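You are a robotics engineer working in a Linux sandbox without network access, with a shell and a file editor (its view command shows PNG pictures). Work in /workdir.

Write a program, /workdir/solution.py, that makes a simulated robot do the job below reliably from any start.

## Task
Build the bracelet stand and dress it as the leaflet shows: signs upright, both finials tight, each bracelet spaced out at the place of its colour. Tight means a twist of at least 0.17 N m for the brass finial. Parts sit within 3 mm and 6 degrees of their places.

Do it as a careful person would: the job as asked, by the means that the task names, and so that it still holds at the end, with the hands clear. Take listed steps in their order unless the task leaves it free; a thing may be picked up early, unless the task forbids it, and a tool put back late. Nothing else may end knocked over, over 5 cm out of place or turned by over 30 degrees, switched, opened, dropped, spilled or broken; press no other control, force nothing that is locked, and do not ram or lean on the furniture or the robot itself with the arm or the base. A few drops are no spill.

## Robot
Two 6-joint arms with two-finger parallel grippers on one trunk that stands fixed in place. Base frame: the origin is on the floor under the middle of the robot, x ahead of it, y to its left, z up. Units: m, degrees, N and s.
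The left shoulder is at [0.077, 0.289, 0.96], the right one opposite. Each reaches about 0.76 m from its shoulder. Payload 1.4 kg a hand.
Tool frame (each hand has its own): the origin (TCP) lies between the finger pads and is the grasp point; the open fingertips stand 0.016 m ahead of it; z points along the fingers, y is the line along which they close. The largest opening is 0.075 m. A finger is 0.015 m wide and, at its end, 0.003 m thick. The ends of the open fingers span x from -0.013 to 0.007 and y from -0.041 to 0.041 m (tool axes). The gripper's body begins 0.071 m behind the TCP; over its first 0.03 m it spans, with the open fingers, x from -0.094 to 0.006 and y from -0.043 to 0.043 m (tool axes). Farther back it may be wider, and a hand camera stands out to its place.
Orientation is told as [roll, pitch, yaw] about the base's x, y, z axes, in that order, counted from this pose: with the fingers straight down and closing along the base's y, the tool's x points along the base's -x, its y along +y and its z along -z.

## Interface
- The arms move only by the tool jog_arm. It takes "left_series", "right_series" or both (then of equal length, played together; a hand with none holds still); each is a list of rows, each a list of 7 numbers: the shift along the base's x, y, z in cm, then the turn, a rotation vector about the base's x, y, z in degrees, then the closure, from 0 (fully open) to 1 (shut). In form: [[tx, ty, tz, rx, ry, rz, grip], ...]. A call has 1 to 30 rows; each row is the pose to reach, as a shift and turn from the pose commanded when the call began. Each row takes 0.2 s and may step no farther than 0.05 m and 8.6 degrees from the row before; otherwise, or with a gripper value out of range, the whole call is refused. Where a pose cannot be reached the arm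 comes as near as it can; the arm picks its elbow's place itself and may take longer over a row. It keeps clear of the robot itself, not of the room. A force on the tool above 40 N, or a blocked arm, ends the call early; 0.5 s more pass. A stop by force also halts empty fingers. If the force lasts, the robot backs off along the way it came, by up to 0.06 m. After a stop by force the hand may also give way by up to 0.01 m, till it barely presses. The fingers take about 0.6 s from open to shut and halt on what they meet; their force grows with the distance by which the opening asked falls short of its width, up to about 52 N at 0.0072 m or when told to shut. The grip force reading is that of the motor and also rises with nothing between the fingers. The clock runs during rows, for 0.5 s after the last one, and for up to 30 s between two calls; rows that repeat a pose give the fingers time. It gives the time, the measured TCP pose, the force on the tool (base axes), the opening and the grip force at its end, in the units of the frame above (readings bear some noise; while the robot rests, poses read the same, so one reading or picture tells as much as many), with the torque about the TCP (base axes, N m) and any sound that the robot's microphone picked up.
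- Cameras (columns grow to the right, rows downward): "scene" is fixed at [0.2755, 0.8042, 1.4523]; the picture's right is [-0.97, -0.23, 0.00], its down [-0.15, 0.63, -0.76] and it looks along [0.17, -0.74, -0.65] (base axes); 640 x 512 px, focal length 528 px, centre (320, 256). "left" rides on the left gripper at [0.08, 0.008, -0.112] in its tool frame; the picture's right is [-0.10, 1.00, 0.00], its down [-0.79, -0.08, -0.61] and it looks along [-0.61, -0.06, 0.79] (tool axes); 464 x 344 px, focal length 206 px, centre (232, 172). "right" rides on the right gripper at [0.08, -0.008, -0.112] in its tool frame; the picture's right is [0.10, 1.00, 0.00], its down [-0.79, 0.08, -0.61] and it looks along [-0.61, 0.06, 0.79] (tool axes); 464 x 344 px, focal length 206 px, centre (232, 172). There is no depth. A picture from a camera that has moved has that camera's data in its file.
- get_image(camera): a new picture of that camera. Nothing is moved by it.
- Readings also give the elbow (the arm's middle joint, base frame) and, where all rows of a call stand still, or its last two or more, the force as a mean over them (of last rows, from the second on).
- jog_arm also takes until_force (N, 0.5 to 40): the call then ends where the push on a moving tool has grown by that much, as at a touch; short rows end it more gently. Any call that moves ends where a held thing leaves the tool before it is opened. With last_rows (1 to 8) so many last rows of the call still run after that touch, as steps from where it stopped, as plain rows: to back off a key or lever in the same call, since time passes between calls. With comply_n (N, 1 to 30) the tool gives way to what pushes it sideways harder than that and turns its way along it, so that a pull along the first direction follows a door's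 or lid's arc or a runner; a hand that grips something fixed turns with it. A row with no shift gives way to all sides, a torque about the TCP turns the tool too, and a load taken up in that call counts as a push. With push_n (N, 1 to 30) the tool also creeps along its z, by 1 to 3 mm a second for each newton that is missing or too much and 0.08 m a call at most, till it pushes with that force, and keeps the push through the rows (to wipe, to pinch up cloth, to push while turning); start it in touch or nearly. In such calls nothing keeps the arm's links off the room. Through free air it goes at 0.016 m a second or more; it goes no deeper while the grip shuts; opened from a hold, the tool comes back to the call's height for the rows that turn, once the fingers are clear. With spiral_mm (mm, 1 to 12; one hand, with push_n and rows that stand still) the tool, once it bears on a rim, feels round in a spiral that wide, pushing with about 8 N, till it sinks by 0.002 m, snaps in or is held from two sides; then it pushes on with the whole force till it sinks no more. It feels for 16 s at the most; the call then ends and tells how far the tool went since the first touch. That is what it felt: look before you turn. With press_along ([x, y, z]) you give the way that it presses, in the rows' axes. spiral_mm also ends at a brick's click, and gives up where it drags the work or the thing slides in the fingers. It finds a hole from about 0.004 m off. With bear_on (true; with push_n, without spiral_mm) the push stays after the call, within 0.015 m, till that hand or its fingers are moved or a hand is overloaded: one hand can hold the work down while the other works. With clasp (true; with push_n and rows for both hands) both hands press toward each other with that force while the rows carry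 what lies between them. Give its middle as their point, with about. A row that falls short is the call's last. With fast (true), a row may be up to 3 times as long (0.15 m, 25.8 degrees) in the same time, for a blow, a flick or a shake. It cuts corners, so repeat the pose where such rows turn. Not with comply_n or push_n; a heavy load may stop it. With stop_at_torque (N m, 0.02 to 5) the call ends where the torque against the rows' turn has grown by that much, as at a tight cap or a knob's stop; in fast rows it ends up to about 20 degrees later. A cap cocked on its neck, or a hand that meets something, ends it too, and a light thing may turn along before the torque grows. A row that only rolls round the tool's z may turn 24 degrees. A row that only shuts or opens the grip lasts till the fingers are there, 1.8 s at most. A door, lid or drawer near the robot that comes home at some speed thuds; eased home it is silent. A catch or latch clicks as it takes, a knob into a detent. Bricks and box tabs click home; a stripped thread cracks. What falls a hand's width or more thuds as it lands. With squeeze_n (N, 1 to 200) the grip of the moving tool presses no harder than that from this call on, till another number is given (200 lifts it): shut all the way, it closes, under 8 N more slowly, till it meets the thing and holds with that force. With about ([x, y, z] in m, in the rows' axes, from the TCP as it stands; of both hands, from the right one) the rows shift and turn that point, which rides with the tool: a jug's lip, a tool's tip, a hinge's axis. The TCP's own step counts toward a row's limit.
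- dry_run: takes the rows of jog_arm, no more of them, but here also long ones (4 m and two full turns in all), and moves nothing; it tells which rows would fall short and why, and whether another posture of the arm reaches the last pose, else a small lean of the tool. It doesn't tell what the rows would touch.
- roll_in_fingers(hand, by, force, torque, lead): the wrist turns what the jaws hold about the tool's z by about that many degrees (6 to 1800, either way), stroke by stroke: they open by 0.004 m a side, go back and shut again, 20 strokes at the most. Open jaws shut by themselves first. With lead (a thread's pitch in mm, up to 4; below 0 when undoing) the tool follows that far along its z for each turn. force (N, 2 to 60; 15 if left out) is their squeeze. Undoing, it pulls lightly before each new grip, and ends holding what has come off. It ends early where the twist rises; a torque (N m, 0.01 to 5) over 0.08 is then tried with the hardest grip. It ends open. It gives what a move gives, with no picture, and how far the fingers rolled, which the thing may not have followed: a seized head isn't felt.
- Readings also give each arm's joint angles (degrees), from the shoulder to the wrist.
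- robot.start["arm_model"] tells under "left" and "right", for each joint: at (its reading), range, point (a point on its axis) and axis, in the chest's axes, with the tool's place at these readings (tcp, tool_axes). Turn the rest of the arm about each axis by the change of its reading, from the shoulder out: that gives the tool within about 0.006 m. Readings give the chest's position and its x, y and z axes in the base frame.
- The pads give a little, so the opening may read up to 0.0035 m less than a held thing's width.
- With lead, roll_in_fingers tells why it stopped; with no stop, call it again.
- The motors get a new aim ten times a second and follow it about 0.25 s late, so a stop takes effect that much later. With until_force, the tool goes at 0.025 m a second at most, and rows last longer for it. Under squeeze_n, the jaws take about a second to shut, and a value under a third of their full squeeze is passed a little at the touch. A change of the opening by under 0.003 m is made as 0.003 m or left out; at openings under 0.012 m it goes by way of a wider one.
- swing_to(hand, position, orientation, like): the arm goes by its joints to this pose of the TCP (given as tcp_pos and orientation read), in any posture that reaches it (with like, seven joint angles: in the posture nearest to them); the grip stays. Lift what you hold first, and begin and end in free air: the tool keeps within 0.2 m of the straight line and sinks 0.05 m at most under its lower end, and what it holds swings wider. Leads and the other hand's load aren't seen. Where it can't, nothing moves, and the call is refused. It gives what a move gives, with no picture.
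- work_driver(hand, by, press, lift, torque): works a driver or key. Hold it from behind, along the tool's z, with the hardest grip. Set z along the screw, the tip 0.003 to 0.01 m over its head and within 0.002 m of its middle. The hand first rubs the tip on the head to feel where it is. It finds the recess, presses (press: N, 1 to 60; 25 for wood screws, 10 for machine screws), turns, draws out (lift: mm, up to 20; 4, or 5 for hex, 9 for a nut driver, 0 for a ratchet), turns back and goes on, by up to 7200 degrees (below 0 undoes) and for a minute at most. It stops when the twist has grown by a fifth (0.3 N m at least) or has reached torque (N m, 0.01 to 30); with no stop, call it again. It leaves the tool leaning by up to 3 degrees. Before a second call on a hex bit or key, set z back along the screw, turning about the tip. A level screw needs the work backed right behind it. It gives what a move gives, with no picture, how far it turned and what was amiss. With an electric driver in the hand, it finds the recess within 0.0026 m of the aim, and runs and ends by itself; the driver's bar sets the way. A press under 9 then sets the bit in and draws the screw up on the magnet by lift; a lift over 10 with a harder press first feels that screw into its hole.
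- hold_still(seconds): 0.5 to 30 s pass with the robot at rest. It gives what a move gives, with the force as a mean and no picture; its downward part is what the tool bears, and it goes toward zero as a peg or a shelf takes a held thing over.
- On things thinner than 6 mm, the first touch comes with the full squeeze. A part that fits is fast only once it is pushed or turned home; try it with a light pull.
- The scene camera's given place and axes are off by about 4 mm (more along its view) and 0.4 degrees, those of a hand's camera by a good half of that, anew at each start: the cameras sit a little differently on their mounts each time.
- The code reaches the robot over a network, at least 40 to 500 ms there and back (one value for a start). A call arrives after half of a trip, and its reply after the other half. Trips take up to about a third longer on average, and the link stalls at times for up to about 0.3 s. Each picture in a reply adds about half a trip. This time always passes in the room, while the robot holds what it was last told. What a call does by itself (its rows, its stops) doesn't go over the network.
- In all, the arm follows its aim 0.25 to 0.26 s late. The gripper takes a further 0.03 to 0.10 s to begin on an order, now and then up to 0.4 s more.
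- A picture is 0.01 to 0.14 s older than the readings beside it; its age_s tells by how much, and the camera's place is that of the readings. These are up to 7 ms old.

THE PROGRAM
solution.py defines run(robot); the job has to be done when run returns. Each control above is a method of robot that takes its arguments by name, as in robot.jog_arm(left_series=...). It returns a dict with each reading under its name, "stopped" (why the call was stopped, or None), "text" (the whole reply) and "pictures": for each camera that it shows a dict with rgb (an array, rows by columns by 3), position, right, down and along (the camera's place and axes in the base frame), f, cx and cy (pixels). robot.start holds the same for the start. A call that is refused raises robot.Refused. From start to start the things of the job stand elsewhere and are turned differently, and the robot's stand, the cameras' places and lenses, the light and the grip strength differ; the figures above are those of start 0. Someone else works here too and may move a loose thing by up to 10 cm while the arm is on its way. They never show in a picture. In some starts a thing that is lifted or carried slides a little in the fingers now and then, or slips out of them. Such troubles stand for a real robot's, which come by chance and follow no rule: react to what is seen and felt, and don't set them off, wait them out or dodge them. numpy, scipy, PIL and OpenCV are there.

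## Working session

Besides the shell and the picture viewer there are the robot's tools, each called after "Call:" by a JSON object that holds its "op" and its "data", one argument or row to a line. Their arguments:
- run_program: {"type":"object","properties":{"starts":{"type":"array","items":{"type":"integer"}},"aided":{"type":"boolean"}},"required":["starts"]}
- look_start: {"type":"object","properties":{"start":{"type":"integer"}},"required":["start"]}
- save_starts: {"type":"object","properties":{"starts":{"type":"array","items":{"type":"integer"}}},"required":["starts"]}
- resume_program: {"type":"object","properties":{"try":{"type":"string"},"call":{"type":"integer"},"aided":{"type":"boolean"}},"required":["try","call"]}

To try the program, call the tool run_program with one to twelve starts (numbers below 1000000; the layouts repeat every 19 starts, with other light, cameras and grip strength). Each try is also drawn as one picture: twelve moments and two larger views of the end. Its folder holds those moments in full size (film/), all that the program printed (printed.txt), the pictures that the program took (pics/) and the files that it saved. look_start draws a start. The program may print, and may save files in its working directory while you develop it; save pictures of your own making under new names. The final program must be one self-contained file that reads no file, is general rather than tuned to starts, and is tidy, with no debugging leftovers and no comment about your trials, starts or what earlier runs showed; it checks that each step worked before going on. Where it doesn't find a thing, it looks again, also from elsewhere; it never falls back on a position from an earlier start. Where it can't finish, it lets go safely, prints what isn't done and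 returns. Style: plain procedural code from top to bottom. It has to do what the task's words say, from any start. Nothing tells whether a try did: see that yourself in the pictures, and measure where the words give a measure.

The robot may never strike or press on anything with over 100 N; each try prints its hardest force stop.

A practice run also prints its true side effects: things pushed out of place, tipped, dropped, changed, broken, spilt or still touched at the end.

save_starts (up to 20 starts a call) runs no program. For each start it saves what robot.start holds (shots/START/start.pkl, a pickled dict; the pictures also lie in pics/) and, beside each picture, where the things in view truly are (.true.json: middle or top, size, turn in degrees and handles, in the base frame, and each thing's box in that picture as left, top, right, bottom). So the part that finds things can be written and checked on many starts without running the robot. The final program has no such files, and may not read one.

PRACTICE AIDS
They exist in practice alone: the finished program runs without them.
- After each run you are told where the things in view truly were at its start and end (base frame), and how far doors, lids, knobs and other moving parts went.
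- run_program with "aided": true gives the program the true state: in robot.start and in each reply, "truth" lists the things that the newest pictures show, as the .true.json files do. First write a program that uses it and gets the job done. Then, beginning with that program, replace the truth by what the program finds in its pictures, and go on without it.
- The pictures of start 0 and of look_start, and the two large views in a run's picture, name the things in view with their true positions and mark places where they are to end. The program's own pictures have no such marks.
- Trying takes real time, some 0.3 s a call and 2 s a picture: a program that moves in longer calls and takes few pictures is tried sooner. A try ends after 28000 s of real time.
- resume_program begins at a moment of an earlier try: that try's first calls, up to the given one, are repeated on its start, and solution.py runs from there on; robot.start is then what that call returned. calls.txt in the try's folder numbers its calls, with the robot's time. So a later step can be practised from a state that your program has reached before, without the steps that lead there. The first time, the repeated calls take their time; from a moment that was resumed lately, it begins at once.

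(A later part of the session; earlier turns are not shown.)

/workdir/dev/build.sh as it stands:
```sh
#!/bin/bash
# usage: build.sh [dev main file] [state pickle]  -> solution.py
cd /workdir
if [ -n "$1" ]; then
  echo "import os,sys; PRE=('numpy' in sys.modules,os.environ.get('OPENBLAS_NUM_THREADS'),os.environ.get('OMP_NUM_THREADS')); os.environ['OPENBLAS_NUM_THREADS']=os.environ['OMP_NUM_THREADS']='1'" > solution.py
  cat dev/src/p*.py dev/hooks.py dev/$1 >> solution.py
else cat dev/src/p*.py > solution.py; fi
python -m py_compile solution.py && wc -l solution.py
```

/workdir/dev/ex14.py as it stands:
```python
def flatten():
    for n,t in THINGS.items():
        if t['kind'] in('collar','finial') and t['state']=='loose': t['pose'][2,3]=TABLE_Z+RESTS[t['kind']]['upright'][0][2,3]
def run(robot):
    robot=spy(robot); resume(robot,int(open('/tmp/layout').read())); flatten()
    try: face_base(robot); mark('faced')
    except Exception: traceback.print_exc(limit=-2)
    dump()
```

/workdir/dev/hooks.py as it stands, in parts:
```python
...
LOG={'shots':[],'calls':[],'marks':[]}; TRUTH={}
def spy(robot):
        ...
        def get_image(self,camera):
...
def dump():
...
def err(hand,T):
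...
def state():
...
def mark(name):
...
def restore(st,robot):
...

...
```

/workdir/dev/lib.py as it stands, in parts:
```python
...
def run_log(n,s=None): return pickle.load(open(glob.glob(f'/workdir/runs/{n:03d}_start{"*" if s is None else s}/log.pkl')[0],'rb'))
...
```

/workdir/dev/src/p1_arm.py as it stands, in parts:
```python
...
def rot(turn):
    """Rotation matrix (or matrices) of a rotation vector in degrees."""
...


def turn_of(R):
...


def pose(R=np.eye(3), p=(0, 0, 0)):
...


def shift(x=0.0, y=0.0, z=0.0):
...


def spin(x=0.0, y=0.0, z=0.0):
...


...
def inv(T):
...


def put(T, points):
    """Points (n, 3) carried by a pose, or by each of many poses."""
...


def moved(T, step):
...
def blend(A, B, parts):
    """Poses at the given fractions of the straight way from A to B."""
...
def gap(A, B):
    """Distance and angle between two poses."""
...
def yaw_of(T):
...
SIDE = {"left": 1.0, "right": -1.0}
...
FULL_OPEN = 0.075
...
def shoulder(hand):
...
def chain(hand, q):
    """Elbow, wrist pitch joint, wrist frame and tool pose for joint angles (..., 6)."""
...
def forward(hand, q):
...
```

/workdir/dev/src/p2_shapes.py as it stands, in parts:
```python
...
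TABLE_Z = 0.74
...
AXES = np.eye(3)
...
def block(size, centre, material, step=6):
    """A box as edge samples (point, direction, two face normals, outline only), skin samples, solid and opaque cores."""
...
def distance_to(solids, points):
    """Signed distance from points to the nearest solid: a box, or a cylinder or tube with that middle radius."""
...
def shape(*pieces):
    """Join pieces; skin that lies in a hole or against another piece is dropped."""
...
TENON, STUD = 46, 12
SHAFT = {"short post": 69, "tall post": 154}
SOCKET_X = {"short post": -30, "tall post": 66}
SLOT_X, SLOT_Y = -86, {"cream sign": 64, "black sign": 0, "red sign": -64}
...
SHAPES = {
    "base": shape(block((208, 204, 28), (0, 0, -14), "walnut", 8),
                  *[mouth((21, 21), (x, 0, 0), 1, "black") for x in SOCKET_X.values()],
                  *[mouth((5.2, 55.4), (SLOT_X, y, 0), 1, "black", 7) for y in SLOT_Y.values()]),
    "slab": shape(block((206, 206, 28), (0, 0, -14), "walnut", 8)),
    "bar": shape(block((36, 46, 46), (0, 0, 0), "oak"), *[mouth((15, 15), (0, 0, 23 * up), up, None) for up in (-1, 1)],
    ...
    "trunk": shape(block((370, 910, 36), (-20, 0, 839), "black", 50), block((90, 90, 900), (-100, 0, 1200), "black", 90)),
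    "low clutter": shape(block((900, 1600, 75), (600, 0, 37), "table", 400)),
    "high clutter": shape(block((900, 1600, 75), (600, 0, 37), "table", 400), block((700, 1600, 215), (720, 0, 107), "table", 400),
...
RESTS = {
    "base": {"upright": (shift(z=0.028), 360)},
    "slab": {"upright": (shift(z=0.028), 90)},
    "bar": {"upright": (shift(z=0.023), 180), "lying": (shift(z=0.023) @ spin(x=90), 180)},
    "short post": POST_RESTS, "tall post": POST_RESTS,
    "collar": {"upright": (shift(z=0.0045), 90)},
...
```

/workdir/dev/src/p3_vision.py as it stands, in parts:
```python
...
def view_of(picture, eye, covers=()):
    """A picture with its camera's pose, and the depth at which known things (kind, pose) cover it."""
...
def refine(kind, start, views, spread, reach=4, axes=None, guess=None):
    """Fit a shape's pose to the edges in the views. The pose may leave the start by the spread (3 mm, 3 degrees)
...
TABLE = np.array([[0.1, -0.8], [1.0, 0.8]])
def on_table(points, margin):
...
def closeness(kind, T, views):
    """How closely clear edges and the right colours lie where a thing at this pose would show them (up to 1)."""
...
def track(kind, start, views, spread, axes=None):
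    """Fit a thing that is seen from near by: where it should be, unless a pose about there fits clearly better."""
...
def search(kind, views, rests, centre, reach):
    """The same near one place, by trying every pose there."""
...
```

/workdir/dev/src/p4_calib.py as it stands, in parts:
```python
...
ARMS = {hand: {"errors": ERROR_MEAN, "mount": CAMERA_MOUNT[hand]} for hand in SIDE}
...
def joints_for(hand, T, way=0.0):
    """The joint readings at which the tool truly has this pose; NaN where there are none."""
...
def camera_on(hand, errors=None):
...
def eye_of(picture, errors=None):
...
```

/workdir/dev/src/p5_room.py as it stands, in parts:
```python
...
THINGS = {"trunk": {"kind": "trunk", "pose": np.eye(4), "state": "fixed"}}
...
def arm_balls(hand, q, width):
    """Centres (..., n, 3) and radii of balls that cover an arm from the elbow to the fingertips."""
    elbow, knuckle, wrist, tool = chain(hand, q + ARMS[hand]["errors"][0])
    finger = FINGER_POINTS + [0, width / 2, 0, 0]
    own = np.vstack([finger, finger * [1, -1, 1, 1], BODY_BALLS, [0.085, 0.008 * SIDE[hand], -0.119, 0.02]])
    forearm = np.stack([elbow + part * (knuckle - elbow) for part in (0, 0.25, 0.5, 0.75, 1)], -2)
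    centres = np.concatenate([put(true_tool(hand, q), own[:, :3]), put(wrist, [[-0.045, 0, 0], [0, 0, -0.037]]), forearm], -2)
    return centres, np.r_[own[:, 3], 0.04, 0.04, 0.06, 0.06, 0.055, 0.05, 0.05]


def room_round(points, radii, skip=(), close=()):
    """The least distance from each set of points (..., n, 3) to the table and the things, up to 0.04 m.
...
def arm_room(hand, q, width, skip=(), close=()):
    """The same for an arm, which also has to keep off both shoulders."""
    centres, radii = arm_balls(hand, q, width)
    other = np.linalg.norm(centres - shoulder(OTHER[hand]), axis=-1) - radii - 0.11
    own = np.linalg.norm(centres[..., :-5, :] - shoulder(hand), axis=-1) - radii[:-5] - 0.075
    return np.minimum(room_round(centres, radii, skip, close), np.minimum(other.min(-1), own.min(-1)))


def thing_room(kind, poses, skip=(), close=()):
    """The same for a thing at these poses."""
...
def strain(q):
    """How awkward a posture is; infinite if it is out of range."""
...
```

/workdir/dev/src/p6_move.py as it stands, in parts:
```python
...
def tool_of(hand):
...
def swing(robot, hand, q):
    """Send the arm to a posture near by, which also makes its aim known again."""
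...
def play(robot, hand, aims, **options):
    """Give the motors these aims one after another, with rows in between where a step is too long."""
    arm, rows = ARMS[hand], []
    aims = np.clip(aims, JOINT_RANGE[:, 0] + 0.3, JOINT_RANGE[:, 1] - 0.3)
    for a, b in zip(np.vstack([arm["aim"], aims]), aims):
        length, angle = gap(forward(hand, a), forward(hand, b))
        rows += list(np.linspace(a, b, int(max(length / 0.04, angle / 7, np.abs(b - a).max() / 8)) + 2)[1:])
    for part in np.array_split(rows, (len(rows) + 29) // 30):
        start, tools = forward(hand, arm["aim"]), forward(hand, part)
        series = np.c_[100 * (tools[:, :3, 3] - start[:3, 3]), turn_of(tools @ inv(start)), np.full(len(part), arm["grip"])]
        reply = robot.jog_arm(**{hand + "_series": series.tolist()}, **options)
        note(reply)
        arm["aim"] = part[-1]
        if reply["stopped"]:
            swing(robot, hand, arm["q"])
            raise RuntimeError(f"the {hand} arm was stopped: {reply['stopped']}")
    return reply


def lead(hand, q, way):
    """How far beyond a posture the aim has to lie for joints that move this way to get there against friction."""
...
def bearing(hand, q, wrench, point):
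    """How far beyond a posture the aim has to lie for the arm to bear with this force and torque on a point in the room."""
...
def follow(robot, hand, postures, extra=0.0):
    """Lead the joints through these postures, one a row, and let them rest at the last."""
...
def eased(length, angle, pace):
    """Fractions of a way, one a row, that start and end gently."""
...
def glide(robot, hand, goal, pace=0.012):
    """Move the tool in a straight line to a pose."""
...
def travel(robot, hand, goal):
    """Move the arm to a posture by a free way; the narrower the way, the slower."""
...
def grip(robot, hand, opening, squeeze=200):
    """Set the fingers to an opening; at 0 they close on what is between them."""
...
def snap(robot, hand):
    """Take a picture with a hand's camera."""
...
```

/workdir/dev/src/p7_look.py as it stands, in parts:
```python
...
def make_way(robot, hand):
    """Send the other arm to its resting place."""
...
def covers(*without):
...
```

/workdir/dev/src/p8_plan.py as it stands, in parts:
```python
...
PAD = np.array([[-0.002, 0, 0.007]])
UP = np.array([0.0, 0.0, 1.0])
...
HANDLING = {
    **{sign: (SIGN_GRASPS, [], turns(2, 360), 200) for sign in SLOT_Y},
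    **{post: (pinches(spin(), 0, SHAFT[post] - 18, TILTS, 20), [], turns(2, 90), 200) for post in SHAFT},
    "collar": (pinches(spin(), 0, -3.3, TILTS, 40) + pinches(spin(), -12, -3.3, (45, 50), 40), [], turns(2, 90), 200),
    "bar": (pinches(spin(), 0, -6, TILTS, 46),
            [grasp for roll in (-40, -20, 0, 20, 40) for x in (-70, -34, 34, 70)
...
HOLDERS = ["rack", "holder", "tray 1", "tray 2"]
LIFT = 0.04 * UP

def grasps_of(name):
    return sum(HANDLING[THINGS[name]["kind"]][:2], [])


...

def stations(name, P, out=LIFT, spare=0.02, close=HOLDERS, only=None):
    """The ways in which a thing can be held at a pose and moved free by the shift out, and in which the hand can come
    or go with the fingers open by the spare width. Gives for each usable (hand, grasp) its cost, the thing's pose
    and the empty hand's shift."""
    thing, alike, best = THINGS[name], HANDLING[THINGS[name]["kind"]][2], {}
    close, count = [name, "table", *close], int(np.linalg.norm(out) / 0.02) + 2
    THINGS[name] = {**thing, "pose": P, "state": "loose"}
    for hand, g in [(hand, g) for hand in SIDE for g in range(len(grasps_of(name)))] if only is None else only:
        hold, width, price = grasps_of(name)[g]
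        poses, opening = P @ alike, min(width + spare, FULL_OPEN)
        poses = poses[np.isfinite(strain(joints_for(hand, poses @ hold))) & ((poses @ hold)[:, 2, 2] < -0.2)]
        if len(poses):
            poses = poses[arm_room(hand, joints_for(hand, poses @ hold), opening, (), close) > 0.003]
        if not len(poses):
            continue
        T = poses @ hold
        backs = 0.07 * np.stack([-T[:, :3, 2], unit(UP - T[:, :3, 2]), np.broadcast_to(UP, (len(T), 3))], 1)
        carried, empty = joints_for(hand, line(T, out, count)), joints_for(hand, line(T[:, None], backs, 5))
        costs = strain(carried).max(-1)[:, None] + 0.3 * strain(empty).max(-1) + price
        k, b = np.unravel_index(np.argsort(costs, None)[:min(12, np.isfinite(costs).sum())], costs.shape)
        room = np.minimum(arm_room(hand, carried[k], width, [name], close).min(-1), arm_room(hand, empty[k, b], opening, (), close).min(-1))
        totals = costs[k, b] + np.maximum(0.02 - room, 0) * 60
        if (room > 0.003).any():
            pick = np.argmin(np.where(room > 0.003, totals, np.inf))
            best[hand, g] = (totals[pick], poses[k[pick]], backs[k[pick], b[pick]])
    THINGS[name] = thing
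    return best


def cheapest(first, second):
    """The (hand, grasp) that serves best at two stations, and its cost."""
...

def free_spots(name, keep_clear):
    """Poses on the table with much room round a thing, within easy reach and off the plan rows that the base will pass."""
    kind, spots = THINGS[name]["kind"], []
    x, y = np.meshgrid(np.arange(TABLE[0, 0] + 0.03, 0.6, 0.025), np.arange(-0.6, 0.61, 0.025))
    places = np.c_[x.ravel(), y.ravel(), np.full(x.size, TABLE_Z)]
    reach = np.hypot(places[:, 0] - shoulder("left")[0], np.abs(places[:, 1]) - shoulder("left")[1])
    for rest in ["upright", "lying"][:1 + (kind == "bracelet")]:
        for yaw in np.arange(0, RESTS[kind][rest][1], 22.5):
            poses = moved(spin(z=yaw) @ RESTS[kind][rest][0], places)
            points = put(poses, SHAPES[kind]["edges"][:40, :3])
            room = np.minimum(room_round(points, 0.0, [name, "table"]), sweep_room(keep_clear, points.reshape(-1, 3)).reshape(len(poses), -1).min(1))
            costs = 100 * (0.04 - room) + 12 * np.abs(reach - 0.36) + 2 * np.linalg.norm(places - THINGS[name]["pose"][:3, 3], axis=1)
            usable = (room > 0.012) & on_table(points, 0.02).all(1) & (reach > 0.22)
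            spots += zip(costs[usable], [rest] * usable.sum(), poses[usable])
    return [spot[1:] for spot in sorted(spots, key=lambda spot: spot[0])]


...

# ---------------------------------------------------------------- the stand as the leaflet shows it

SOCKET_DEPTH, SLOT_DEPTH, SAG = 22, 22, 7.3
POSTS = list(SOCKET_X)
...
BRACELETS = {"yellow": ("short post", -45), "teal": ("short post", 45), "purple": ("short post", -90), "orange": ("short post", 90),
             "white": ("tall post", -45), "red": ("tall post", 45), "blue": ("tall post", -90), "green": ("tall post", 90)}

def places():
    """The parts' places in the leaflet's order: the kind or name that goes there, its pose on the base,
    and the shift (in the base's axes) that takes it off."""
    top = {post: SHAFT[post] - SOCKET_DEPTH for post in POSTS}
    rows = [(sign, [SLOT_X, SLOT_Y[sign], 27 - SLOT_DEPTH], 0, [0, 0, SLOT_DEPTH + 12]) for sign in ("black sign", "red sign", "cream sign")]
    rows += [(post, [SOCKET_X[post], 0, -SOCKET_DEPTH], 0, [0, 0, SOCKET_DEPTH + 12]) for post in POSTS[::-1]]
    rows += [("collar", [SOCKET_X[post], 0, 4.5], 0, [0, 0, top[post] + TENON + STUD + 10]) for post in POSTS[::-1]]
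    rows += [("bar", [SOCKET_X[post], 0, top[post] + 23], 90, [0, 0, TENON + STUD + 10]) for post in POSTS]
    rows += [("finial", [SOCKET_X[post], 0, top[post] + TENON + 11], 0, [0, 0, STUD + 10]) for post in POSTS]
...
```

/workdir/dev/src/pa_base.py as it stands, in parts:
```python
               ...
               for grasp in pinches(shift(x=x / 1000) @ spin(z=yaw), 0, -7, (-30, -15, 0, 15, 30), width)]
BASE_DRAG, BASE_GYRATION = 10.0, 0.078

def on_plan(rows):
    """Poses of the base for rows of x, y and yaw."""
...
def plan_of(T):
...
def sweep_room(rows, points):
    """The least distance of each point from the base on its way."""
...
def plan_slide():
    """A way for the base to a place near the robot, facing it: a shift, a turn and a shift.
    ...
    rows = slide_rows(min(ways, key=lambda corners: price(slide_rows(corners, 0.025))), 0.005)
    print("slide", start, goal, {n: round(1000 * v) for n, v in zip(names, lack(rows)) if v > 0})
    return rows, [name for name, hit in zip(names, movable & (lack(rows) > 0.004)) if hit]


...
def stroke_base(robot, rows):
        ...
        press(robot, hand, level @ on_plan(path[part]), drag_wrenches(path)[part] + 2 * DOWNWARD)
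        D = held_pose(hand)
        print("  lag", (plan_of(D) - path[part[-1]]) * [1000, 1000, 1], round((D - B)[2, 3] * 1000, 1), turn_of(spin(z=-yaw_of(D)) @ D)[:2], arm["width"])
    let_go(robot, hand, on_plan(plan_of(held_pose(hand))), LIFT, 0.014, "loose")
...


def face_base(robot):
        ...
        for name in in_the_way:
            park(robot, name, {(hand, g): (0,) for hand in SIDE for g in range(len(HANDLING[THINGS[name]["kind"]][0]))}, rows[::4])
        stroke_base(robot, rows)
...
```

```bash
cd /workdir/dev; export OMP_NUM_THREADS=1 OPENBLAS_NUM_THREADS=1; cat > dr2.py <<'E'
from lib import *
import re
R=run_log(28)['R']; h='right'; ARMS[h]['errors']=np.zeros((6,6))
for front,low in((165,740),(150,740),(135,740),(165,800),(165,780)):
  S=shape(block((370, 910, 36), (-20, 0, 839), "black", 50),block((200,910,857-low),(front-100,0,(857+low)/2),'black',100))['solids']; a=[];b=[]
  for q,t in R:
    m=re.search(r'row (\d+)',t); k=int(m.group(1))-1 if m else None
    if k==0: continue
    c,r=arm_balls(h,q[-1 if k is None else k],.075); d=(distance_to(S,c)-r).min()*1000
    (b if k is None else a).append(d)
  print(front,low,'stop',len(a),np.percentile(a,[5,25,50,75,95,100]).round(),'free',len(b),np.percentile(b,[0,2,5,10]).round())
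E
python dr2.py
```

```text
165 740 stop 117 [-26. -18. -11.  -8.  -5.   7.] free 381 [-35. -25. -17. -10.]
150 740 stop 117 [-17. -12.  -9.  -7.  -4.   7.] free 381 [-24. -16. -12.  -4.]
135 740 stop 117 [-17. -12.  -9.  -7.  -3.  13.] free 381 [-24. -16. -10.  -3.]
165 800 stop 117 [-24. -14. -10.  -7.  -5.   7.] free 381 [-26. -19. -14.  -7.]
165 780 stop 117 [-26. -16. -11.  -8.  -5.   7.] free 381 [-31. -22. -16.  -8.]
```

```bash
cd /workdir/dev; export OMP_NUM_THREADS=1 OPENBLAS_NUM_THREADS=1; python - <<'E'
import re
def sub(f,a,b):
    s=open(f).read(); assert s.count(a)==1,(f,a,s.count(a)); open(f,'w').write(s.replace(a,b))
sub('src/p2_shapes.py','''    "low clutter"''','''    "guard": shape(block((370, 910, 57), (-20, 0, 828.5), "black", 400)),
    "low clutter"''')
sub('src/p5_room.py','''    """Centres (..., n, 3) and radii of balls that cover an arm from the elbow to the fingertips."""
    elbow, knuckle, wrist, tool = chain(hand, q + ARMS[hand]["errors"][0])
''','''    """Centres (..., n, 3) and radii of balls that cover an arm from the elbow to the fingertips,
    and the centres of the hand's balls as the robot itself reckons them."""
    elbow, knuckle, wrist, tool = chain(hand, q + ARMS[hand]["errors"][0])
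''')
sub('src/p5_room.py','''0.06, 0.06, 0.055, 0.05, 0.05]
''','''0.06, 0.06, 0.055, 0.05, 0.05], put(forward(hand, q), own[:, :3])
''')
sub('src/p5_room.py','''    """The same for an arm, which also has to keep off both shoulders."""
    centres, radii = arm_balls(hand, q, width)
''','''    """The same for an arm, which also has to keep off both shoulders and the robot's guard round its trunk."""
    centres, radii, reckoned = arm_balls(hand, q, width)
    guard = distance_to(SHAPES["guard"]["solids"], reckoned.reshape(-1, 3)).reshape(reckoned.shape[:-1]) - radii[:-7] - 0.008
''')
sub('src/p5_room.py','''    return np.minimum(room_round(centres, radii, skip, close), np.minimum(other.min(-1), own.min(-1)))
''','''    return np.min([room_round(centres, radii, skip, close), other.min(-1), own.min(-1), guard.min(-1)], 0)
''')
sub('src/p6_move.py','''        if reply["stopped"]:
            swing(robot, hand, arm["q"])
            raise RuntimeError(f"the {hand} arm was stopped: {reply['stopped']}")
''','''        if trouble := reply["stopped"] or [reply[key] for key in reply if "out of reach" in key]:
            swing(robot, hand, arm["q"])
            raise RuntimeError(f"the {hand} arm was stopped: {trouble}")
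''')
E
cat > ed.py <<'E'
def sub(f,a,b,n=1):
    f='/workdir/dev/src/'+f if '/' not in f else f
    s=open(f).read(); assert s.count(a)==n,(f,a,s.count(a)); open(f,'w').write(s.replace(a,b))
E
echo 1 > /tmp/layout; ./build.sh ex14.py
```

```text
1768 solution.py
```

Call:
{"op": "resume_program", "data": {
  "try": "018_start1",
  "call": 143
}}

```text
start 1: the program ran to its end; ended at 567 s after 49 calls; force stops 0; side effects: none; picture: runs/029_start1/film.png
truly, at the start (base frame, m): weighted stand base middle [0.469, -0.025, 0.754], turned 80.0 degrees; short oak post middle [0.505, 0.2, 0.809], turned -90.0 degrees; square brass collar middle [0.582, 0.15, 0.744], turned 129.0 degrees; velvet bar middle [0.401, 0.306, 0.763], turned -90.0 degrees; tall oak post middle [0.505, 0.26, 0.852], turned -90.0 degrees; square brass collar middle [0.563, 0.307, 0.744], turned 179.0 degrees; velvet bar middle [0.39, -0.308, 0.763], turned -90.0 degrees; sign plate middle [0.51, -0.245, 0.773], turned -90.0 degrees; sign plate middle [0.55, -0.245, 0.773], turned -90.0 degrees; sign plate middle [0.47, -0.245, 0.773], turned -90.0 degrees; wide laced bracelet middle [0.276, -0.363, 0.778], turned -103.0 degrees; wide laced bracelet middle [0.251, 0.143, 0.75], turned 166.0 degrees; wide laced bracelet middle [0.297, 0.334, 0.778], turned -87.0 degrees; wide laced bracelet middle [0.285, -0.052, 0.75], turned -156.0 degrees; wide laced bracelet middle [0.299, 0.286, 0.778], turned -87.0 degrees; wide laced bracelet middle [0.264, 0.472, 0.75], turned 96.0 degrees
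truly, at the end (base frame, m): weighted stand base middle [0.363, 0.014, 0.754], turned -88.0 degrees; short oak post middle [0.505, 0.2, 0.809], turned -90.0 degrees; square brass collar middle [0.582, 0.15, 0.744], turned 129.0 degrees; velvet bar middle [0.401, 0.306, 0.763], turned -90.0 degrees; tall oak post middle [0.505, 0.26, 0.852], turned -90.0 degrees; square brass collar middle [0.563, 0.307, 0.744], turned 179.0 degrees; velvet bar middle [0.39, -0.308, 0.763], turned -90.0 degrees; sign plate middle [0.51, -0.245, 0.773], turned -90.0 degrees; sign plate middle [0.55, -0.245, 0.773], turned -90.0 degrees; sign plate middle [0.47, -0.245, 0.773], turned -90.0 degrees; wide laced bracelet middle [0.276, -0.363, 0.778], turned -103.0 degrees; wide laced bracelet middle [0.25, 0.145, 0.75], turned 116.0 degrees; wide laced bracelet middle [0.297, 0.334, 0.778], turned -87.0 degrees; wide laced bracelet middle [0.356, -0.523, 0.774], turned -158.0 degrees; wide laced bracelet middle [0.299, 0.286, 0.778], turned -87.0 degrees; wide laced bracelet middle [0.264, 0.472, 0.75], turned 96.0 degrees
slide [  0.47  -0.03 170.  ] [0.37 0.   0.  ] {'purple bracelet': 67, 'teal bracelet': 2}
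park purple bracelet ('right', 10) upright [ 0.35 -0.5 ]
  seen [-0.48 -0.07 -0.21  0.    0.01  0.  ] 0.56
  seen [ 0.47  0.03 -0.43 -0.    0.    0.  ] 0.6
  at [ 0.69 -0.56  1.9   0.    0.26  0.25]
  width 0.0658 0.065
  hold [-0.1 -0.1  0.9] [0.  0.1 0.2] 0.62 0.46
  sunk [1.2 7.7 1.2] [-2.2  0.1  0.4]
  base [ 0.3  -0.2  -0.06] 0.82
  at [-0.52 -1.36 -0.99 -0.05  0.18 -0.1 ] right 0.0275 78 94
  width 0.0275
  lag [-16.04   0.66   1.11] -4.9 [ 1.03 -2.63] 0.0275
  lag [-4.07 -4.08  1.54] -1.4 [ 1.23 -0.29] 0.0278
  lag [-1.54  0.33  1.43] -0.2 [0.39 0.18] 0.0278
  lag [ 1.07 -1.93  1.15] -0.3 [0.1 0.3] 0.0278
  lag [ 1.82 -1.32  1.11] -0.3 [-0.08  0.18] 0.028
  lag [ 1.72 -1.91  1.03] -0.5 [-0.26  0.02] 0.028
  lag [ 0.7  -1.67  1.15] -0.5 [-0.1   0.02] 0.028
  base [-2.09 -4.84  3.43] 0.72
slide [ 0.38 -0.02 31.68] [0.37 0.   0.  ] {'teal bracelet': 2}
  base [-0.03  1.02  0.19] 0.76
  at [-0.35 -0.14 -1.32  0.02  0.09  0.04] left 0.0275 22 22
  width 0.0275
  lag [-6.46  1.07  1.71] 1.4 [1.12 1.14] 0.0275
  lag [-0.88 19.34  0.03] 0.4 [2.92 0.97] 0.0275
  base [-0.89 -8.01  1.37] 0.6
slide [0.37 0.01 1.4 ] [0.37 0.   0.  ] {}
```

View /workdir/runs/029_start1/film.png

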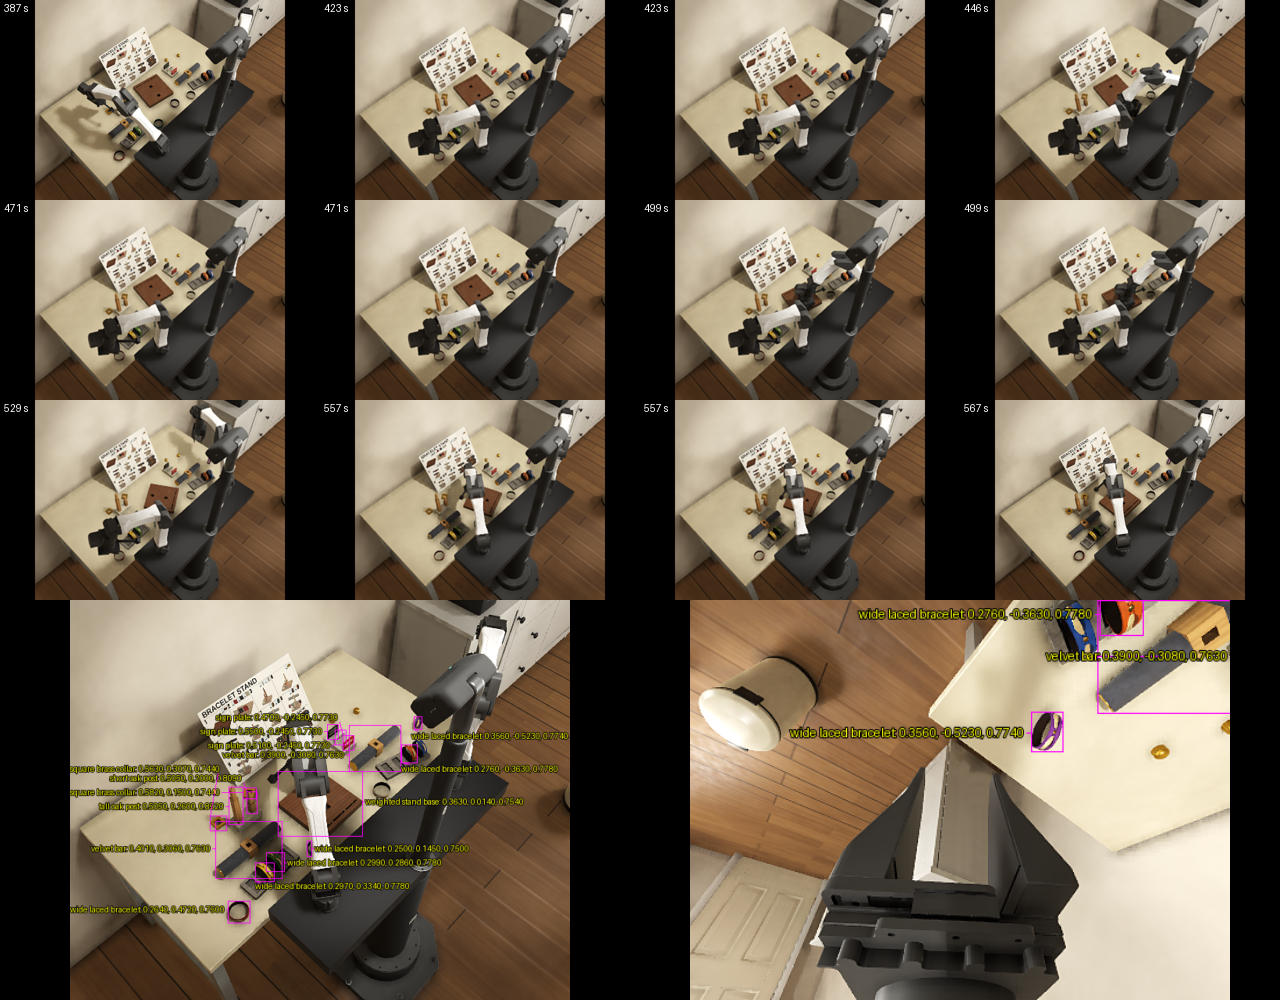

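```bash
cd /workdir/dev; export OMP_NUM_THREADS=1 OPENBLAS_NUM_THREADS=1
python - <<'E'
from ed import sub
sub('p8_plan.py','''def grasps_of(name):
    return sum(HANDLING[THINGS[name]["kind"]][:2], [])
''','''def grasps_of(name, fitting=False):
    """The grasps of a thing by (hand, number); all, or only those by which it is fitted."""
    grasps = sum(HANDLING[THINGS[name]["kind"]][:2 - fitting], [])
    return {(hand, g): grasp for hand in SIDE for g, grasp in enumerate(grasps)}
''')
sub('p8_plan.py','''def stations(name, P, out=LIFT, spare=0.02, close=HOLDERS, only=None):
    """The ways in which a thing can be held at a pose and moved free by the shift out, and in which the hand can come
    or go with the fingers open by the spare width. Gives for each usable (hand, grasp) its cost, the thing's pose
    and the empty hand's shift."""
''','''def stations(name, P, grasps, out=LIFT, spare=0.02, close=HOLDERS):
    """Those of the grasps by which a thing can be held at a pose and moved free by the shift out, and with which the hand
    can come or go with the fingers open by the spare width. Gives for each its cost, the thing's pose,
    the empty hand's shift and the grasp."""
''')
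sub('p8_plan.py','''    for hand, g in [(hand, g) for hand in SIDE for g in range(len(grasps_of(name)))] if only is None else only:
        hold, width, price = grasps_of(name)[g]
''','''    for (hand, g), (hold, width, price) in grasps.items():
''')
sub('p8_plan.py','''backs[k[pick], b[pick]])
''','''backs[k[pick], b[pick]], (hold, width, price))
''')
s=open('src/p8_plan.py').read()
a=s.index('def free_spots'); b=s.index('# ---------------------------------------------------------------- the stand as')
s=s[:a]+'''def usable(found):
    return {key: station[3] for key, station in found.items()}


def free_spots(name, keep_clear):
    """Poses on the table with much room round a thing, within easy reach and off the plan rows that the base will pass."""
    kind, spots = THINGS[name]["kind"], []
    x, y = np.meshgrid(np.arange(TABLE[0, 0] + 0.03, 0.6, 0.025), np.arange(-0.6, 0.61, 0.025))
    places = np.c_[x.ravel(), y.ravel(), np.full(x.size, TABLE_Z)]
    reach = np.hypot(places[:, 0] - shoulder("left")[0], np.abs(places[:, 1]) - shoulder("left")[1])
    for rest in {"bracelet": ["upright", "lying"], **dict.fromkeys([*SHAFT, *SLOT_Y], ["lying"])}.get(kind, ["upright"]):
        rolls = (kind, rest) == ("bracelet", "upright")
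        for yaw in np.arange(0, RESTS[kind][rest][1], 22.5):
            poses = moved(spin(z=yaw) @ RESTS[kind][rest][0], places)
            points = put(poses, SHAPES[kind]["edges"][:40, :3])
            room = np.minimum(room_round(points, 0.0, [name, "table"]), sweep_room(keep_clear, points.reshape(-1, 3)).reshape(len(poses), -1).min(1))
            costs = 100 * (0.04 - room) + 12 * np.abs(reach - 0.36) + 2 * np.linalg.norm(places - THINGS[name]["pose"][:3, 3], axis=1) + rolls
            free = (room > 0.012) & on_table(points, 0.02 + 0.04 * rolls).all(1) & (reach > 0.22)
            spots += zip(costs[free], [rest] * free.sum(), poses[free])
    return [spot[1:] for spot in sorted(spots, key=lambda spot: spot[0])]


def plan_parking(name, picks, wanted, keep_clear):
    """A spot where a thing can be put with one of the grasps that pick it up, and be taken with one of the wanted ones.
    Gives the (hand, grasp), the station at that spot and the way it then lies, or None."""
    plans, tried = [], []
    for rest, P in free_spots(name, keep_clear):
        if len(plans) < 4 and len(tried) < 150 and not any(gap(P, other)[0] < 0.06 and gap(P, other)[1] < 10 for other in tried):
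            tried.append(P)
            if (takes := stations(name, P, usable(wanted))) and (puts := stations(name, P, usable(picks))):
                key, cost = cheapest(picks, puts)
                plans.append((cost + cheapest(takes, wanted)[1] + len(plans) / 4, key, puts[key], rest))
    return min(plans, key=lambda plan: plan[0])[1:] if plans else None


'''+s[b:]
open('src/p8_plan.py','w').write(s)
E
cat > src/p9_carry.py <<'E'


# ---------------------------------------------------------------- picking up and carrying

DOWNWARD = np.array([0.0, 0, -1, 0, 0, 0])


def held_pose(hand):
    return tool_of(hand) @ ARMS[hand]["hold"]


def carry(robot, hand, P, pace=0.012):
    glide(robot, hand, P @ inv(ARMS[hand]["hold"]), pace)


def press(robot, hand, poses, wrenches, point=(0, 0, 0)):
    """Lead the held thing through poses while a point of it bears with these forces and torques."""
    postures = joints_for(hand, poses @ inv(ARMS[hand]["hold"]))
    if not np.isfinite(postures).all():
        raise RuntimeError(f"out of the {hand} arm's reach")
    follow(robot, hand, postures, np.array([bearing(hand, q, wrench, put(P, [point])[0]) for q, wrench, P in zip(postures, wrenches, poses)]))


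def relax(robot, hand):
    """Stop pressing."""
    q = ARMS[hand]["q"]
    play(robot, hand, np.linspace(ARMS[hand]["aim"], q + lead(hand, q, 0), 4)[1:])


def sink(robot, hand, P, force):
    """Lead the held thing straight down to a pose and press it there. Gives how high (m) above that it stays."""
    start = held_pose(hand)
    parts = np.r_[eased(gap(start, P)[0], 0, 0.006), 1, 1]
    press(robot, hand, blend(start, P, parts), force * np.clip(3 * parts - 2, 0.3, 1)[:, None] * DOWNWARD)
    dbg("sunk", off(held_pose(hand), P))
    return (held_pose(hand) - P)[2, 3]


def glance(robot, hand, *without):
    """A view from where the hand is, in which what it holds covers its part."""
    picture, arm = snap(robot, hand), ARMS[hand]
    load = [(THINGS[arm["held"]]["kind"], held_pose(hand))] if arm["held"] and arm["held"] not in without else []
    return view_of(picture, eye_of(picture), covers(*without) + load)


def see_hold(hand, picture):
    """Check how the held thing sits in the fingers, and note it if it has slid. Tells whether it has."""
    arm, view = ARMS[hand], view_of(picture, camera_on(hand))
    kind = THINGS[arm["held"]]["kind"]
    seen, merit = track(kind, arm["hold"], [view], [2, 0.3, 2, 0.4, 3, 1], pose(p=PAD[0]))
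    before = closeness(kind, arm["hold"], [view])
    dbg("hold", off(seen, arm["hold"]), merit, before, arm["width"])
    return False


def take(robot, name, hand, station):
    """Pick a thing up. Tells whether that worked; if not, the thing counts as lost."""
    _, P, back, (G, width, _) = station
    thing, arm, opening = THINGS[name], ARMS[hand], min(width + 0.02, FULL_OPEN)
    dbg("take", name, hand, P[:3, 3], "tool z", (P @ G)[:3, 2])
    make_way(robot, hand)
    grip(robot, hand, opening)
    travel(robot, hand, joints_for(hand, moved(P @ G, back)))
    for part in (0.4, 0.0):
        seen, merit = track(thing["kind"], P, [glance(robot, hand, name)], [2.5, 2.5, 0.7, 0.3, 0.3, 3])
        dbg("seen", off(seen, P), merit)
        if merit < 0.3:
            break
        P = seen
        glide(robot, hand, moved(P @ G, part * back - 0.0015 * UP))
    else:
        dbg("at", err(hand, P @ G))
        grip(robot, hand, 0.0, HANDLING[thing["kind"]][3])
        dbg("width", arm["width"], width)
        if abs(arm["width"] - width) < 0.004:
            hold = pose(inv(G)[:3, :3], np.where([1, 0, 1], (inv(tool_of(hand)) @ P)[:3, 3], inv(G)[:3, 3]))
            arm["held"], arm["hold"], thing["state"] = name, hold, "held"
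            glide(robot, hand, moved(tool_of(hand), LIFT))
            see_hold(hand, snap(robot, hand))
            return True
        grip(robot, hand, opening)
    glide(robot, hand, moved(P @ G, back))
    thing["state"] = "guessed"
    return False


def let_go(robot, hand, P, back, spare, state):
    """Open the fingers on a thing that is at this pose, and draw them back."""
    arm = ARMS[hand]
    relax(robot, hand)
    THINGS[arm["held"]].update(pose=P, state=state)
    arm["held"] = None
    grip(robot, hand, arm["width"] + spare)
    glide(robot, hand, moved(tool_of(hand), back))


def park(robot, name, wanted, keep_clear):
    """Put a thing elsewhere on the table, so that one of the wanted grasps can take it."""
    picks = stations(name, THINGS[name]["pose"], grasps_of(name))
    if not (plan := plan_parking(name, picks, wanted, keep_clear)):
        raise RuntimeError("no spot to put the " + name)
    (hand, g), (_, P, back, _), rest = plan
    dbg("park", name, hand, g, rest, P[:2, 3])
    if take(robot, name, hand, picks[hand, g]):
        travel(robot, hand, joints_for(hand, moved(P, LIFT) @ inv(ARMS[hand]["hold"])))
        sink(robot, hand, P, 2)
        THINGS[name]["rest"] = rest
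        let_go(robot, hand, P, back, 0.02, "loose")
E
cat > src/pb_fit.py <<'E'


# ---------------------------------------------------------------- fitting parts together

# How a kind goes in: the corner that leads (mm), the tilt toward it along x and y, how far aside of its mate it comes down (mm),
# and the force (N) with which it then slides up to it. The last two are negative where the held part has the hole.
ENTRIES = {"sign": ((2, 27, -27), (14, 8), 2, 1.3), "post": ((10, 10, 0), (8, 8), 3.5, 1.0),
           "collar": ((11, 11, -4.5), (7, 7), -2.5, -1.3), "bar": ((7.5, 7.5, -23), (8, 8), -2.5, -2.0)}
WAYS = np.array([[1, 1, 0], [1, -1, 0], [-1, 1, 0], [-1, -1, 0]])


def stages(*keys):
    """Values, one a row, that go evenly from each key (rows, values...) to the next."""
    keys = np.array(keys, float)
    return np.stack([np.interp(np.arange(1, keys[:, 0].sum() + 1), np.cumsum(keys[:, 0]), column) for column in keys[:, 1:].T], -1)


def entry_poses(entry, mouth, way, rows):
    """Poses of a part about the mouth of its place, for rows of: share of the way aside, height (mm), share of the tilt."""
    corner, (along, across), aside, _ = entry
    rows, corner = np.array(rows, float), (way + UP) * corner / 1000
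    tilts = pose(rot(rows[:, 2:3] * [-way[1] * across, way[0] * along, 0]))
    return mouth @ pose(p=corner + (rows[:, 1:2] * UP - rows[:, :1] * aside * way) / 1000) @ tilts @ pose(p=-corner)


def best_way(hand, entry, mouth, mate):
    """The corner toward which the held part can be tilted with the most room."""
    costs = []
    for way in WAYS:
        poses = entry_poses(entry, mouth, way, [(1, 6, 1), (0, -4, 1), (0, -5, 0.5)])
        q = joints_for(hand, poses @ inv(ARMS[hand]["hold"]))
        room = min(arm_room(hand, q, ARMS[hand]["width"]).min(), thing_room(THINGS[ARMS[hand]["held"]]["kind"], poses, [mate]).min())
        costs.append(strain(q).max() + 100 * max(0.015 - room, 0))
    dbg("ways", np.array(costs))
    return WAYS[np.argmin(costs)]


def catch(robot, hand, entry, mouth, way):
    """Dip one corner into its mate, slide up to it and straighten. Gives how deep (m) the part then is."""
    corner = (way + UP) * entry[0] / 1000
    carry(robot, hand, entry_poses(entry, mouth, way, [(1, 4, 1)])[0], 0.008)
    dbg("catch", way[:2], (put(inv(mouth) @ held_pose(hand), [corner])[0] - corner) * 1000)
    rows = stages((0, 1, 4, 1, 0, 0), (4, 1, -3, 1, 0, 0), (2, 1, -3, 1, 0, 2.5), (4, -0.3, -3, 1, 1, 2.5), (2, -0.3, -4, 1, 1, 2.5),
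                  (8, -0.3, -5, 0, 1, 2.5), (2, 0, -6, 0, 0.3, 2.5))
    for part in (rows[:6], rows[6:12], rows[12:]):
        forces = part[:, 3:4] * entry[3] * (mouth[:3, :3] @ way) - part[:, 4:5] * UP
        press(robot, hand, entry_poses(entry, mouth, way, part[:, :3]), np.c_[forces, 0 * forces], corner)
        dbg("   ..", (put(inv(mouth) @ held_pose(hand), [corner])[0] - corner) * 1000, turn_of(inv(mouth) @ held_pose(hand)))
    return -(inv(mouth) @ held_pose(hand))[2, 3]


def anchor(robot, hand, mate):
    """The pose that takes a part of the stand from where it is noted to where this hand's camera sees it."""
    view, thing = glance(robot, hand, mate), THINGS[mate]
    see_hold(hand, view["picture"])
    if mate == "base":
        seen, merit, _, _ = refine("base", thing["pose"], [view], [3, 3, 2, 0.5, 0.5, 1], 5)
    else:
        seen, merit = track(thing["kind"], thing["pose"], [view], [1.5, 1.5, 1, 1, 1, 1.5])
    dbg("mate", off(seen @ shift(z=SHAFT.get(mate, 0) / 1000), thing["pose"] @ shift(z=SHAFT.get(mate, 0) / 1000)), merit)
    return seen @ inv(thing["pose"])


def insert(robot, hand, P, step):
    """Set a sign or post into the base, or a collar or bar over its post. Tells whether it went home."""
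    entry, hover = ENTRIES[step["family"]], held_pose(hand)
    for _ in range(4):
        goal = anchor(robot, hand, step["mate"]) @ P
        mouth = goal @ shift(z=step["depth"])
        way = best_way(hand, entry, mouth, step["mate"])
        if step["family"] == "collar":
            carry(robot, hand, mouth @ shift(z=0.015), 0.008)
        if catch(robot, hand, entry, mouth, way) > 0.006 and sink(robot, hand, goal, 5) < 0.003:
            return True
        relax(robot, hand)
        carry(robot, hand, moved(held_pose(hand), (mouth - held_pose(hand))[2, 3] * UP + 0.008 * UP), 0.006)
        carry(robot, hand, hover)
    return False
E
python - <<'E'
from ed import sub
s=open('src/p8_plan.py').read()
a=s.index('def places():')
s=s[:a]+'''def leaflet_steps():
    """The leaflet's steps, one for each part: the kind or name that is fitted, the part that takes it, its pose on the base,
    how deep it goes in or on, and the shift (in the base's axes) that takes it well off."""
    top = {post: SHAFT[post] - SOCKET_DEPTH for post in POSTS}
    rows = [(sign, "base", [SLOT_X, SLOT_Y[sign], 27 - SLOT_DEPTH], 0, SLOT_DEPTH, 12 * UP) for sign in ("black sign", "red sign", "cream sign")]
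    rows += [(post, "base", [SOCKET_X[post], 0, -SOCKET_DEPTH], 0, SOCKET_DEPTH, 12 * UP) for post in POSTS[::-1]]
    rows += [("collar", post, [SOCKET_X[post], 0, 4.5], 0, top[post], (TENON + STUD + 10) * UP) for post in POSTS[::-1]]
    rows += [("bar", post, [SOCKET_X[post], 0, top[post] + 23], 90, TENON, (STUD + 10) * UP) for post in POSTS]
    rows += [("finial", post, [SOCKET_X[post], 0, top[post] + TENON + 11], 0, STUD, 10 * UP) for post in POSTS]
    rows += [(colour + " bracelet", post, [SOCKET_X[post], y, top[post] + 23], 90, 0, (np.sign(y) * 150 - y) * AXES[1])
             for colour, (post, y) in BRACELETS.items()]
    return [{"part": part, "family": part.split()[-1], "mate": mate, "place": moved(spin(z=yaw), np.array(place) / 1000),
             "depth": depth / 1000, "out": (depth * UP + clear) / 1000} for part, mate, place, yaw, depth, clear in rows]
'''
open('src/p8_plan.py','w').write(s)
s=open('src/pa_base.py').read().replace('print("  ','dbg("').replace('print("slide"','dbg("slide"')
s=s.replace('{(hand, g): (0,) for hand in SIDE for g in range(len(HANDLING[THINGS[name]["kind"]][0]))}','{key: (0, None, None, grasp) for key, grasp in grasps_of(name, True).items()}')
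s=s.replace('BASE_DRAG, BASE_GYRATION = 10.0, 0.078','BASE_DRAG, BASE_GYRATION = 12.5, 0.066')
s=s.replace('''        D = held_pose(hand)
        dbg("lag", (plan_of(D) - path[part[-1]]) * [1000, 1000, 1], round((D - B)[2, 3] * 1000, 1), turn_of(spin(z=-yaw_of(D)) @ D)[:2], arm["width"])''','''        dbg("lag", off(held_pose(hand), level @ on_plan(path[part[-1]])))''')
open('src/pa_base.py','w').write(s)
E
cat > src/pd_job.py <<'E'


# ---------------------------------------------------------------- the job

def built():
    return ["base"] + [name for name, thing in THINGS.items() if thing["state"] == "placed"]


def spare_for(step):
    return 0.007 if step["family"] == "sign" else 0.016


def stations_on_stand(name, step, grasps):
    base = THINGS["base"]["pose"]
    return stations(name, base @ step["place"], grasps, base[:3, :3] @ step["out"], spare_for(step), built())


def fetch(robot, step):
    """Pick up a part for this step with a grasp that also serves at its place, or make such a grasp possible."""
    names = [name for name, thing in THINGS.items() if step["part"] in (name, thing["kind"]) and thing["state"] == "loose"]
    wanted = stations_on_stand(names[0], step, grasps_of(names[0], True))
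    if not wanted:
        raise RuntimeError("no hand can put the " + step["part"] + " in its place")
    picks = {name: stations(name, THINGS[name]["pose"], usable(wanted)) for name in names}
    name = min(names, key=lambda name: cheapest(picks[name], wanted)[1])
    if key := cheapest(picks[name], wanted)[0]:
        take(robot, name, key[0], picks[name][key])
    else:
        park(robot, name, wanted, [plan_of(THINGS["base"]["pose"])])


def deliver(robot, hand, step):
    """Take the held part to its place and fit it. Tells whether that worked."""
    arm, name, base = ARMS[hand], ARMS[hand]["held"], THINGS["base"]["pose"]
    if not (found := stations_on_stand(name, step, {(hand, 0): (inv(arm["hold"]), arm["width"], 0)})):
        raise RuntimeError("no way to put the " + name + " in its place")
    _, P, back, _ = found[hand, 0]
    travel(robot, hand, joints_for(hand, moved(P, base[:3, :3] @ step["out"]) @ inv(arm["hold"])))
    dbg("MARK", "hover " + step["part"], hand, P, back)
    if not insert(robot, hand, P, step):
        return False
    let_go(robot, hand, P, back, spare_for(step), "placed")
    return True


def mount(robot, step):
    for _ in range(3):
        if not any(arm["held"] for arm in ARMS.values()):
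            fetch(robot, step)
        for hand, arm in ARMS.items():
            if arm["held"] and deliver(robot, hand, step):
                return
    raise RuntimeError("the " + step["part"] + " didn't go into its place")
E
cat >> hooks.py <<'E'
def off(A,B): return np.r_[(A-B)[:3,3]*1000,turn_of(A@inv(B))]
def fmt(x):
    if isinstance(x,np.ndarray): return '['+' '.join(('%.1f' if np.abs(x).max(initial=0)>1 or x.size>3 else '%.3f')%v for v in x.ravel())+']'
    return '%.4g'%x if isinstance(x,(float,np.floating)) else str(x)
def dbg(*a):
    if a[0]=='MARK': LOG['marks'].append((a[1],len(LOG['calls']),state(),a[2:])); print('  @',a[1],len(LOG['calls']))
    else: print(' ',*map(fmt,a))
def tr(robot,h,*keys):
    for t in robot.get_image(camera=h).get('truth') or []:
        if any(k in t['name'] for k in keys) and np.hypot(*(np.array(t['centre'])-THINGS['base']['pose'][:3,3])[:2])<.17: print('   T',t['name'],t['centre'],t['yaw'],t['tilt'])
def flatten():
    for n,t in THINGS.items():
        if t['kind'] in('collar','finial') and t['state']=='loose': t['pose'][2,3]=TABLE_Z+RESTS[t['kind']]['upright'][0][2,3]
def from_mark(robot):
    st=pickle.load(open('/tmp/mark.pkl','rb')); restore(st[2],robot); return st[3] if len(st)>3 else None
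E
cat > mk.py <<'E'
"""mk.py RUN[:START] [mark index]: list marks, or copy one to /tmp/mark.pkl and tell the call to resume at"""
import sys,glob,pickle
r=sys.argv[1].split(':'); d=glob.glob('/workdir/runs/%03d_start%s'%(int(r[0]),r[1] if len(r)>1 else '*'))[0]; L=pickle.load(open(d+'/log.pkl','rb'))
last=int(open(d+'/calls.txt').read().strip().split('\n')[-1].split()[0].rstrip('.:')); first=last-len(L['calls'])
if len(sys.argv)<3: print([(i,m[0],first+m[1]) for i,m in enumerate(L['marks'])])
else: m=L['marks'][int(sys.argv[2])]; pickle.dump(m,open('/tmp/mark.pkl','wb')); print(d.split('/')[-1],m[0],'call',first+m[1])
E
tail -2 ../runs/029_start1/calls.txt | cut -c1-200; python mk.py 29 0
cat > ex16.py <<'E'
def run(robot):
    robot=spy(robot); from_mark(robot)
    try:
        for i,step in list(enumerate(leaflet_steps()))[len(built())-1:9]:
            print('step',i,step['part']); mount(robot,step); dbg('MARK','placed %d'%i)
    except Exception: traceback.print_exc(limit=-2)
    dump()
E
./build.sh ex16.py
```

```text
191 566.1 s jog_arm
192 566.4 s get_image
029_start1 faced call 192
1880 solution.py
```

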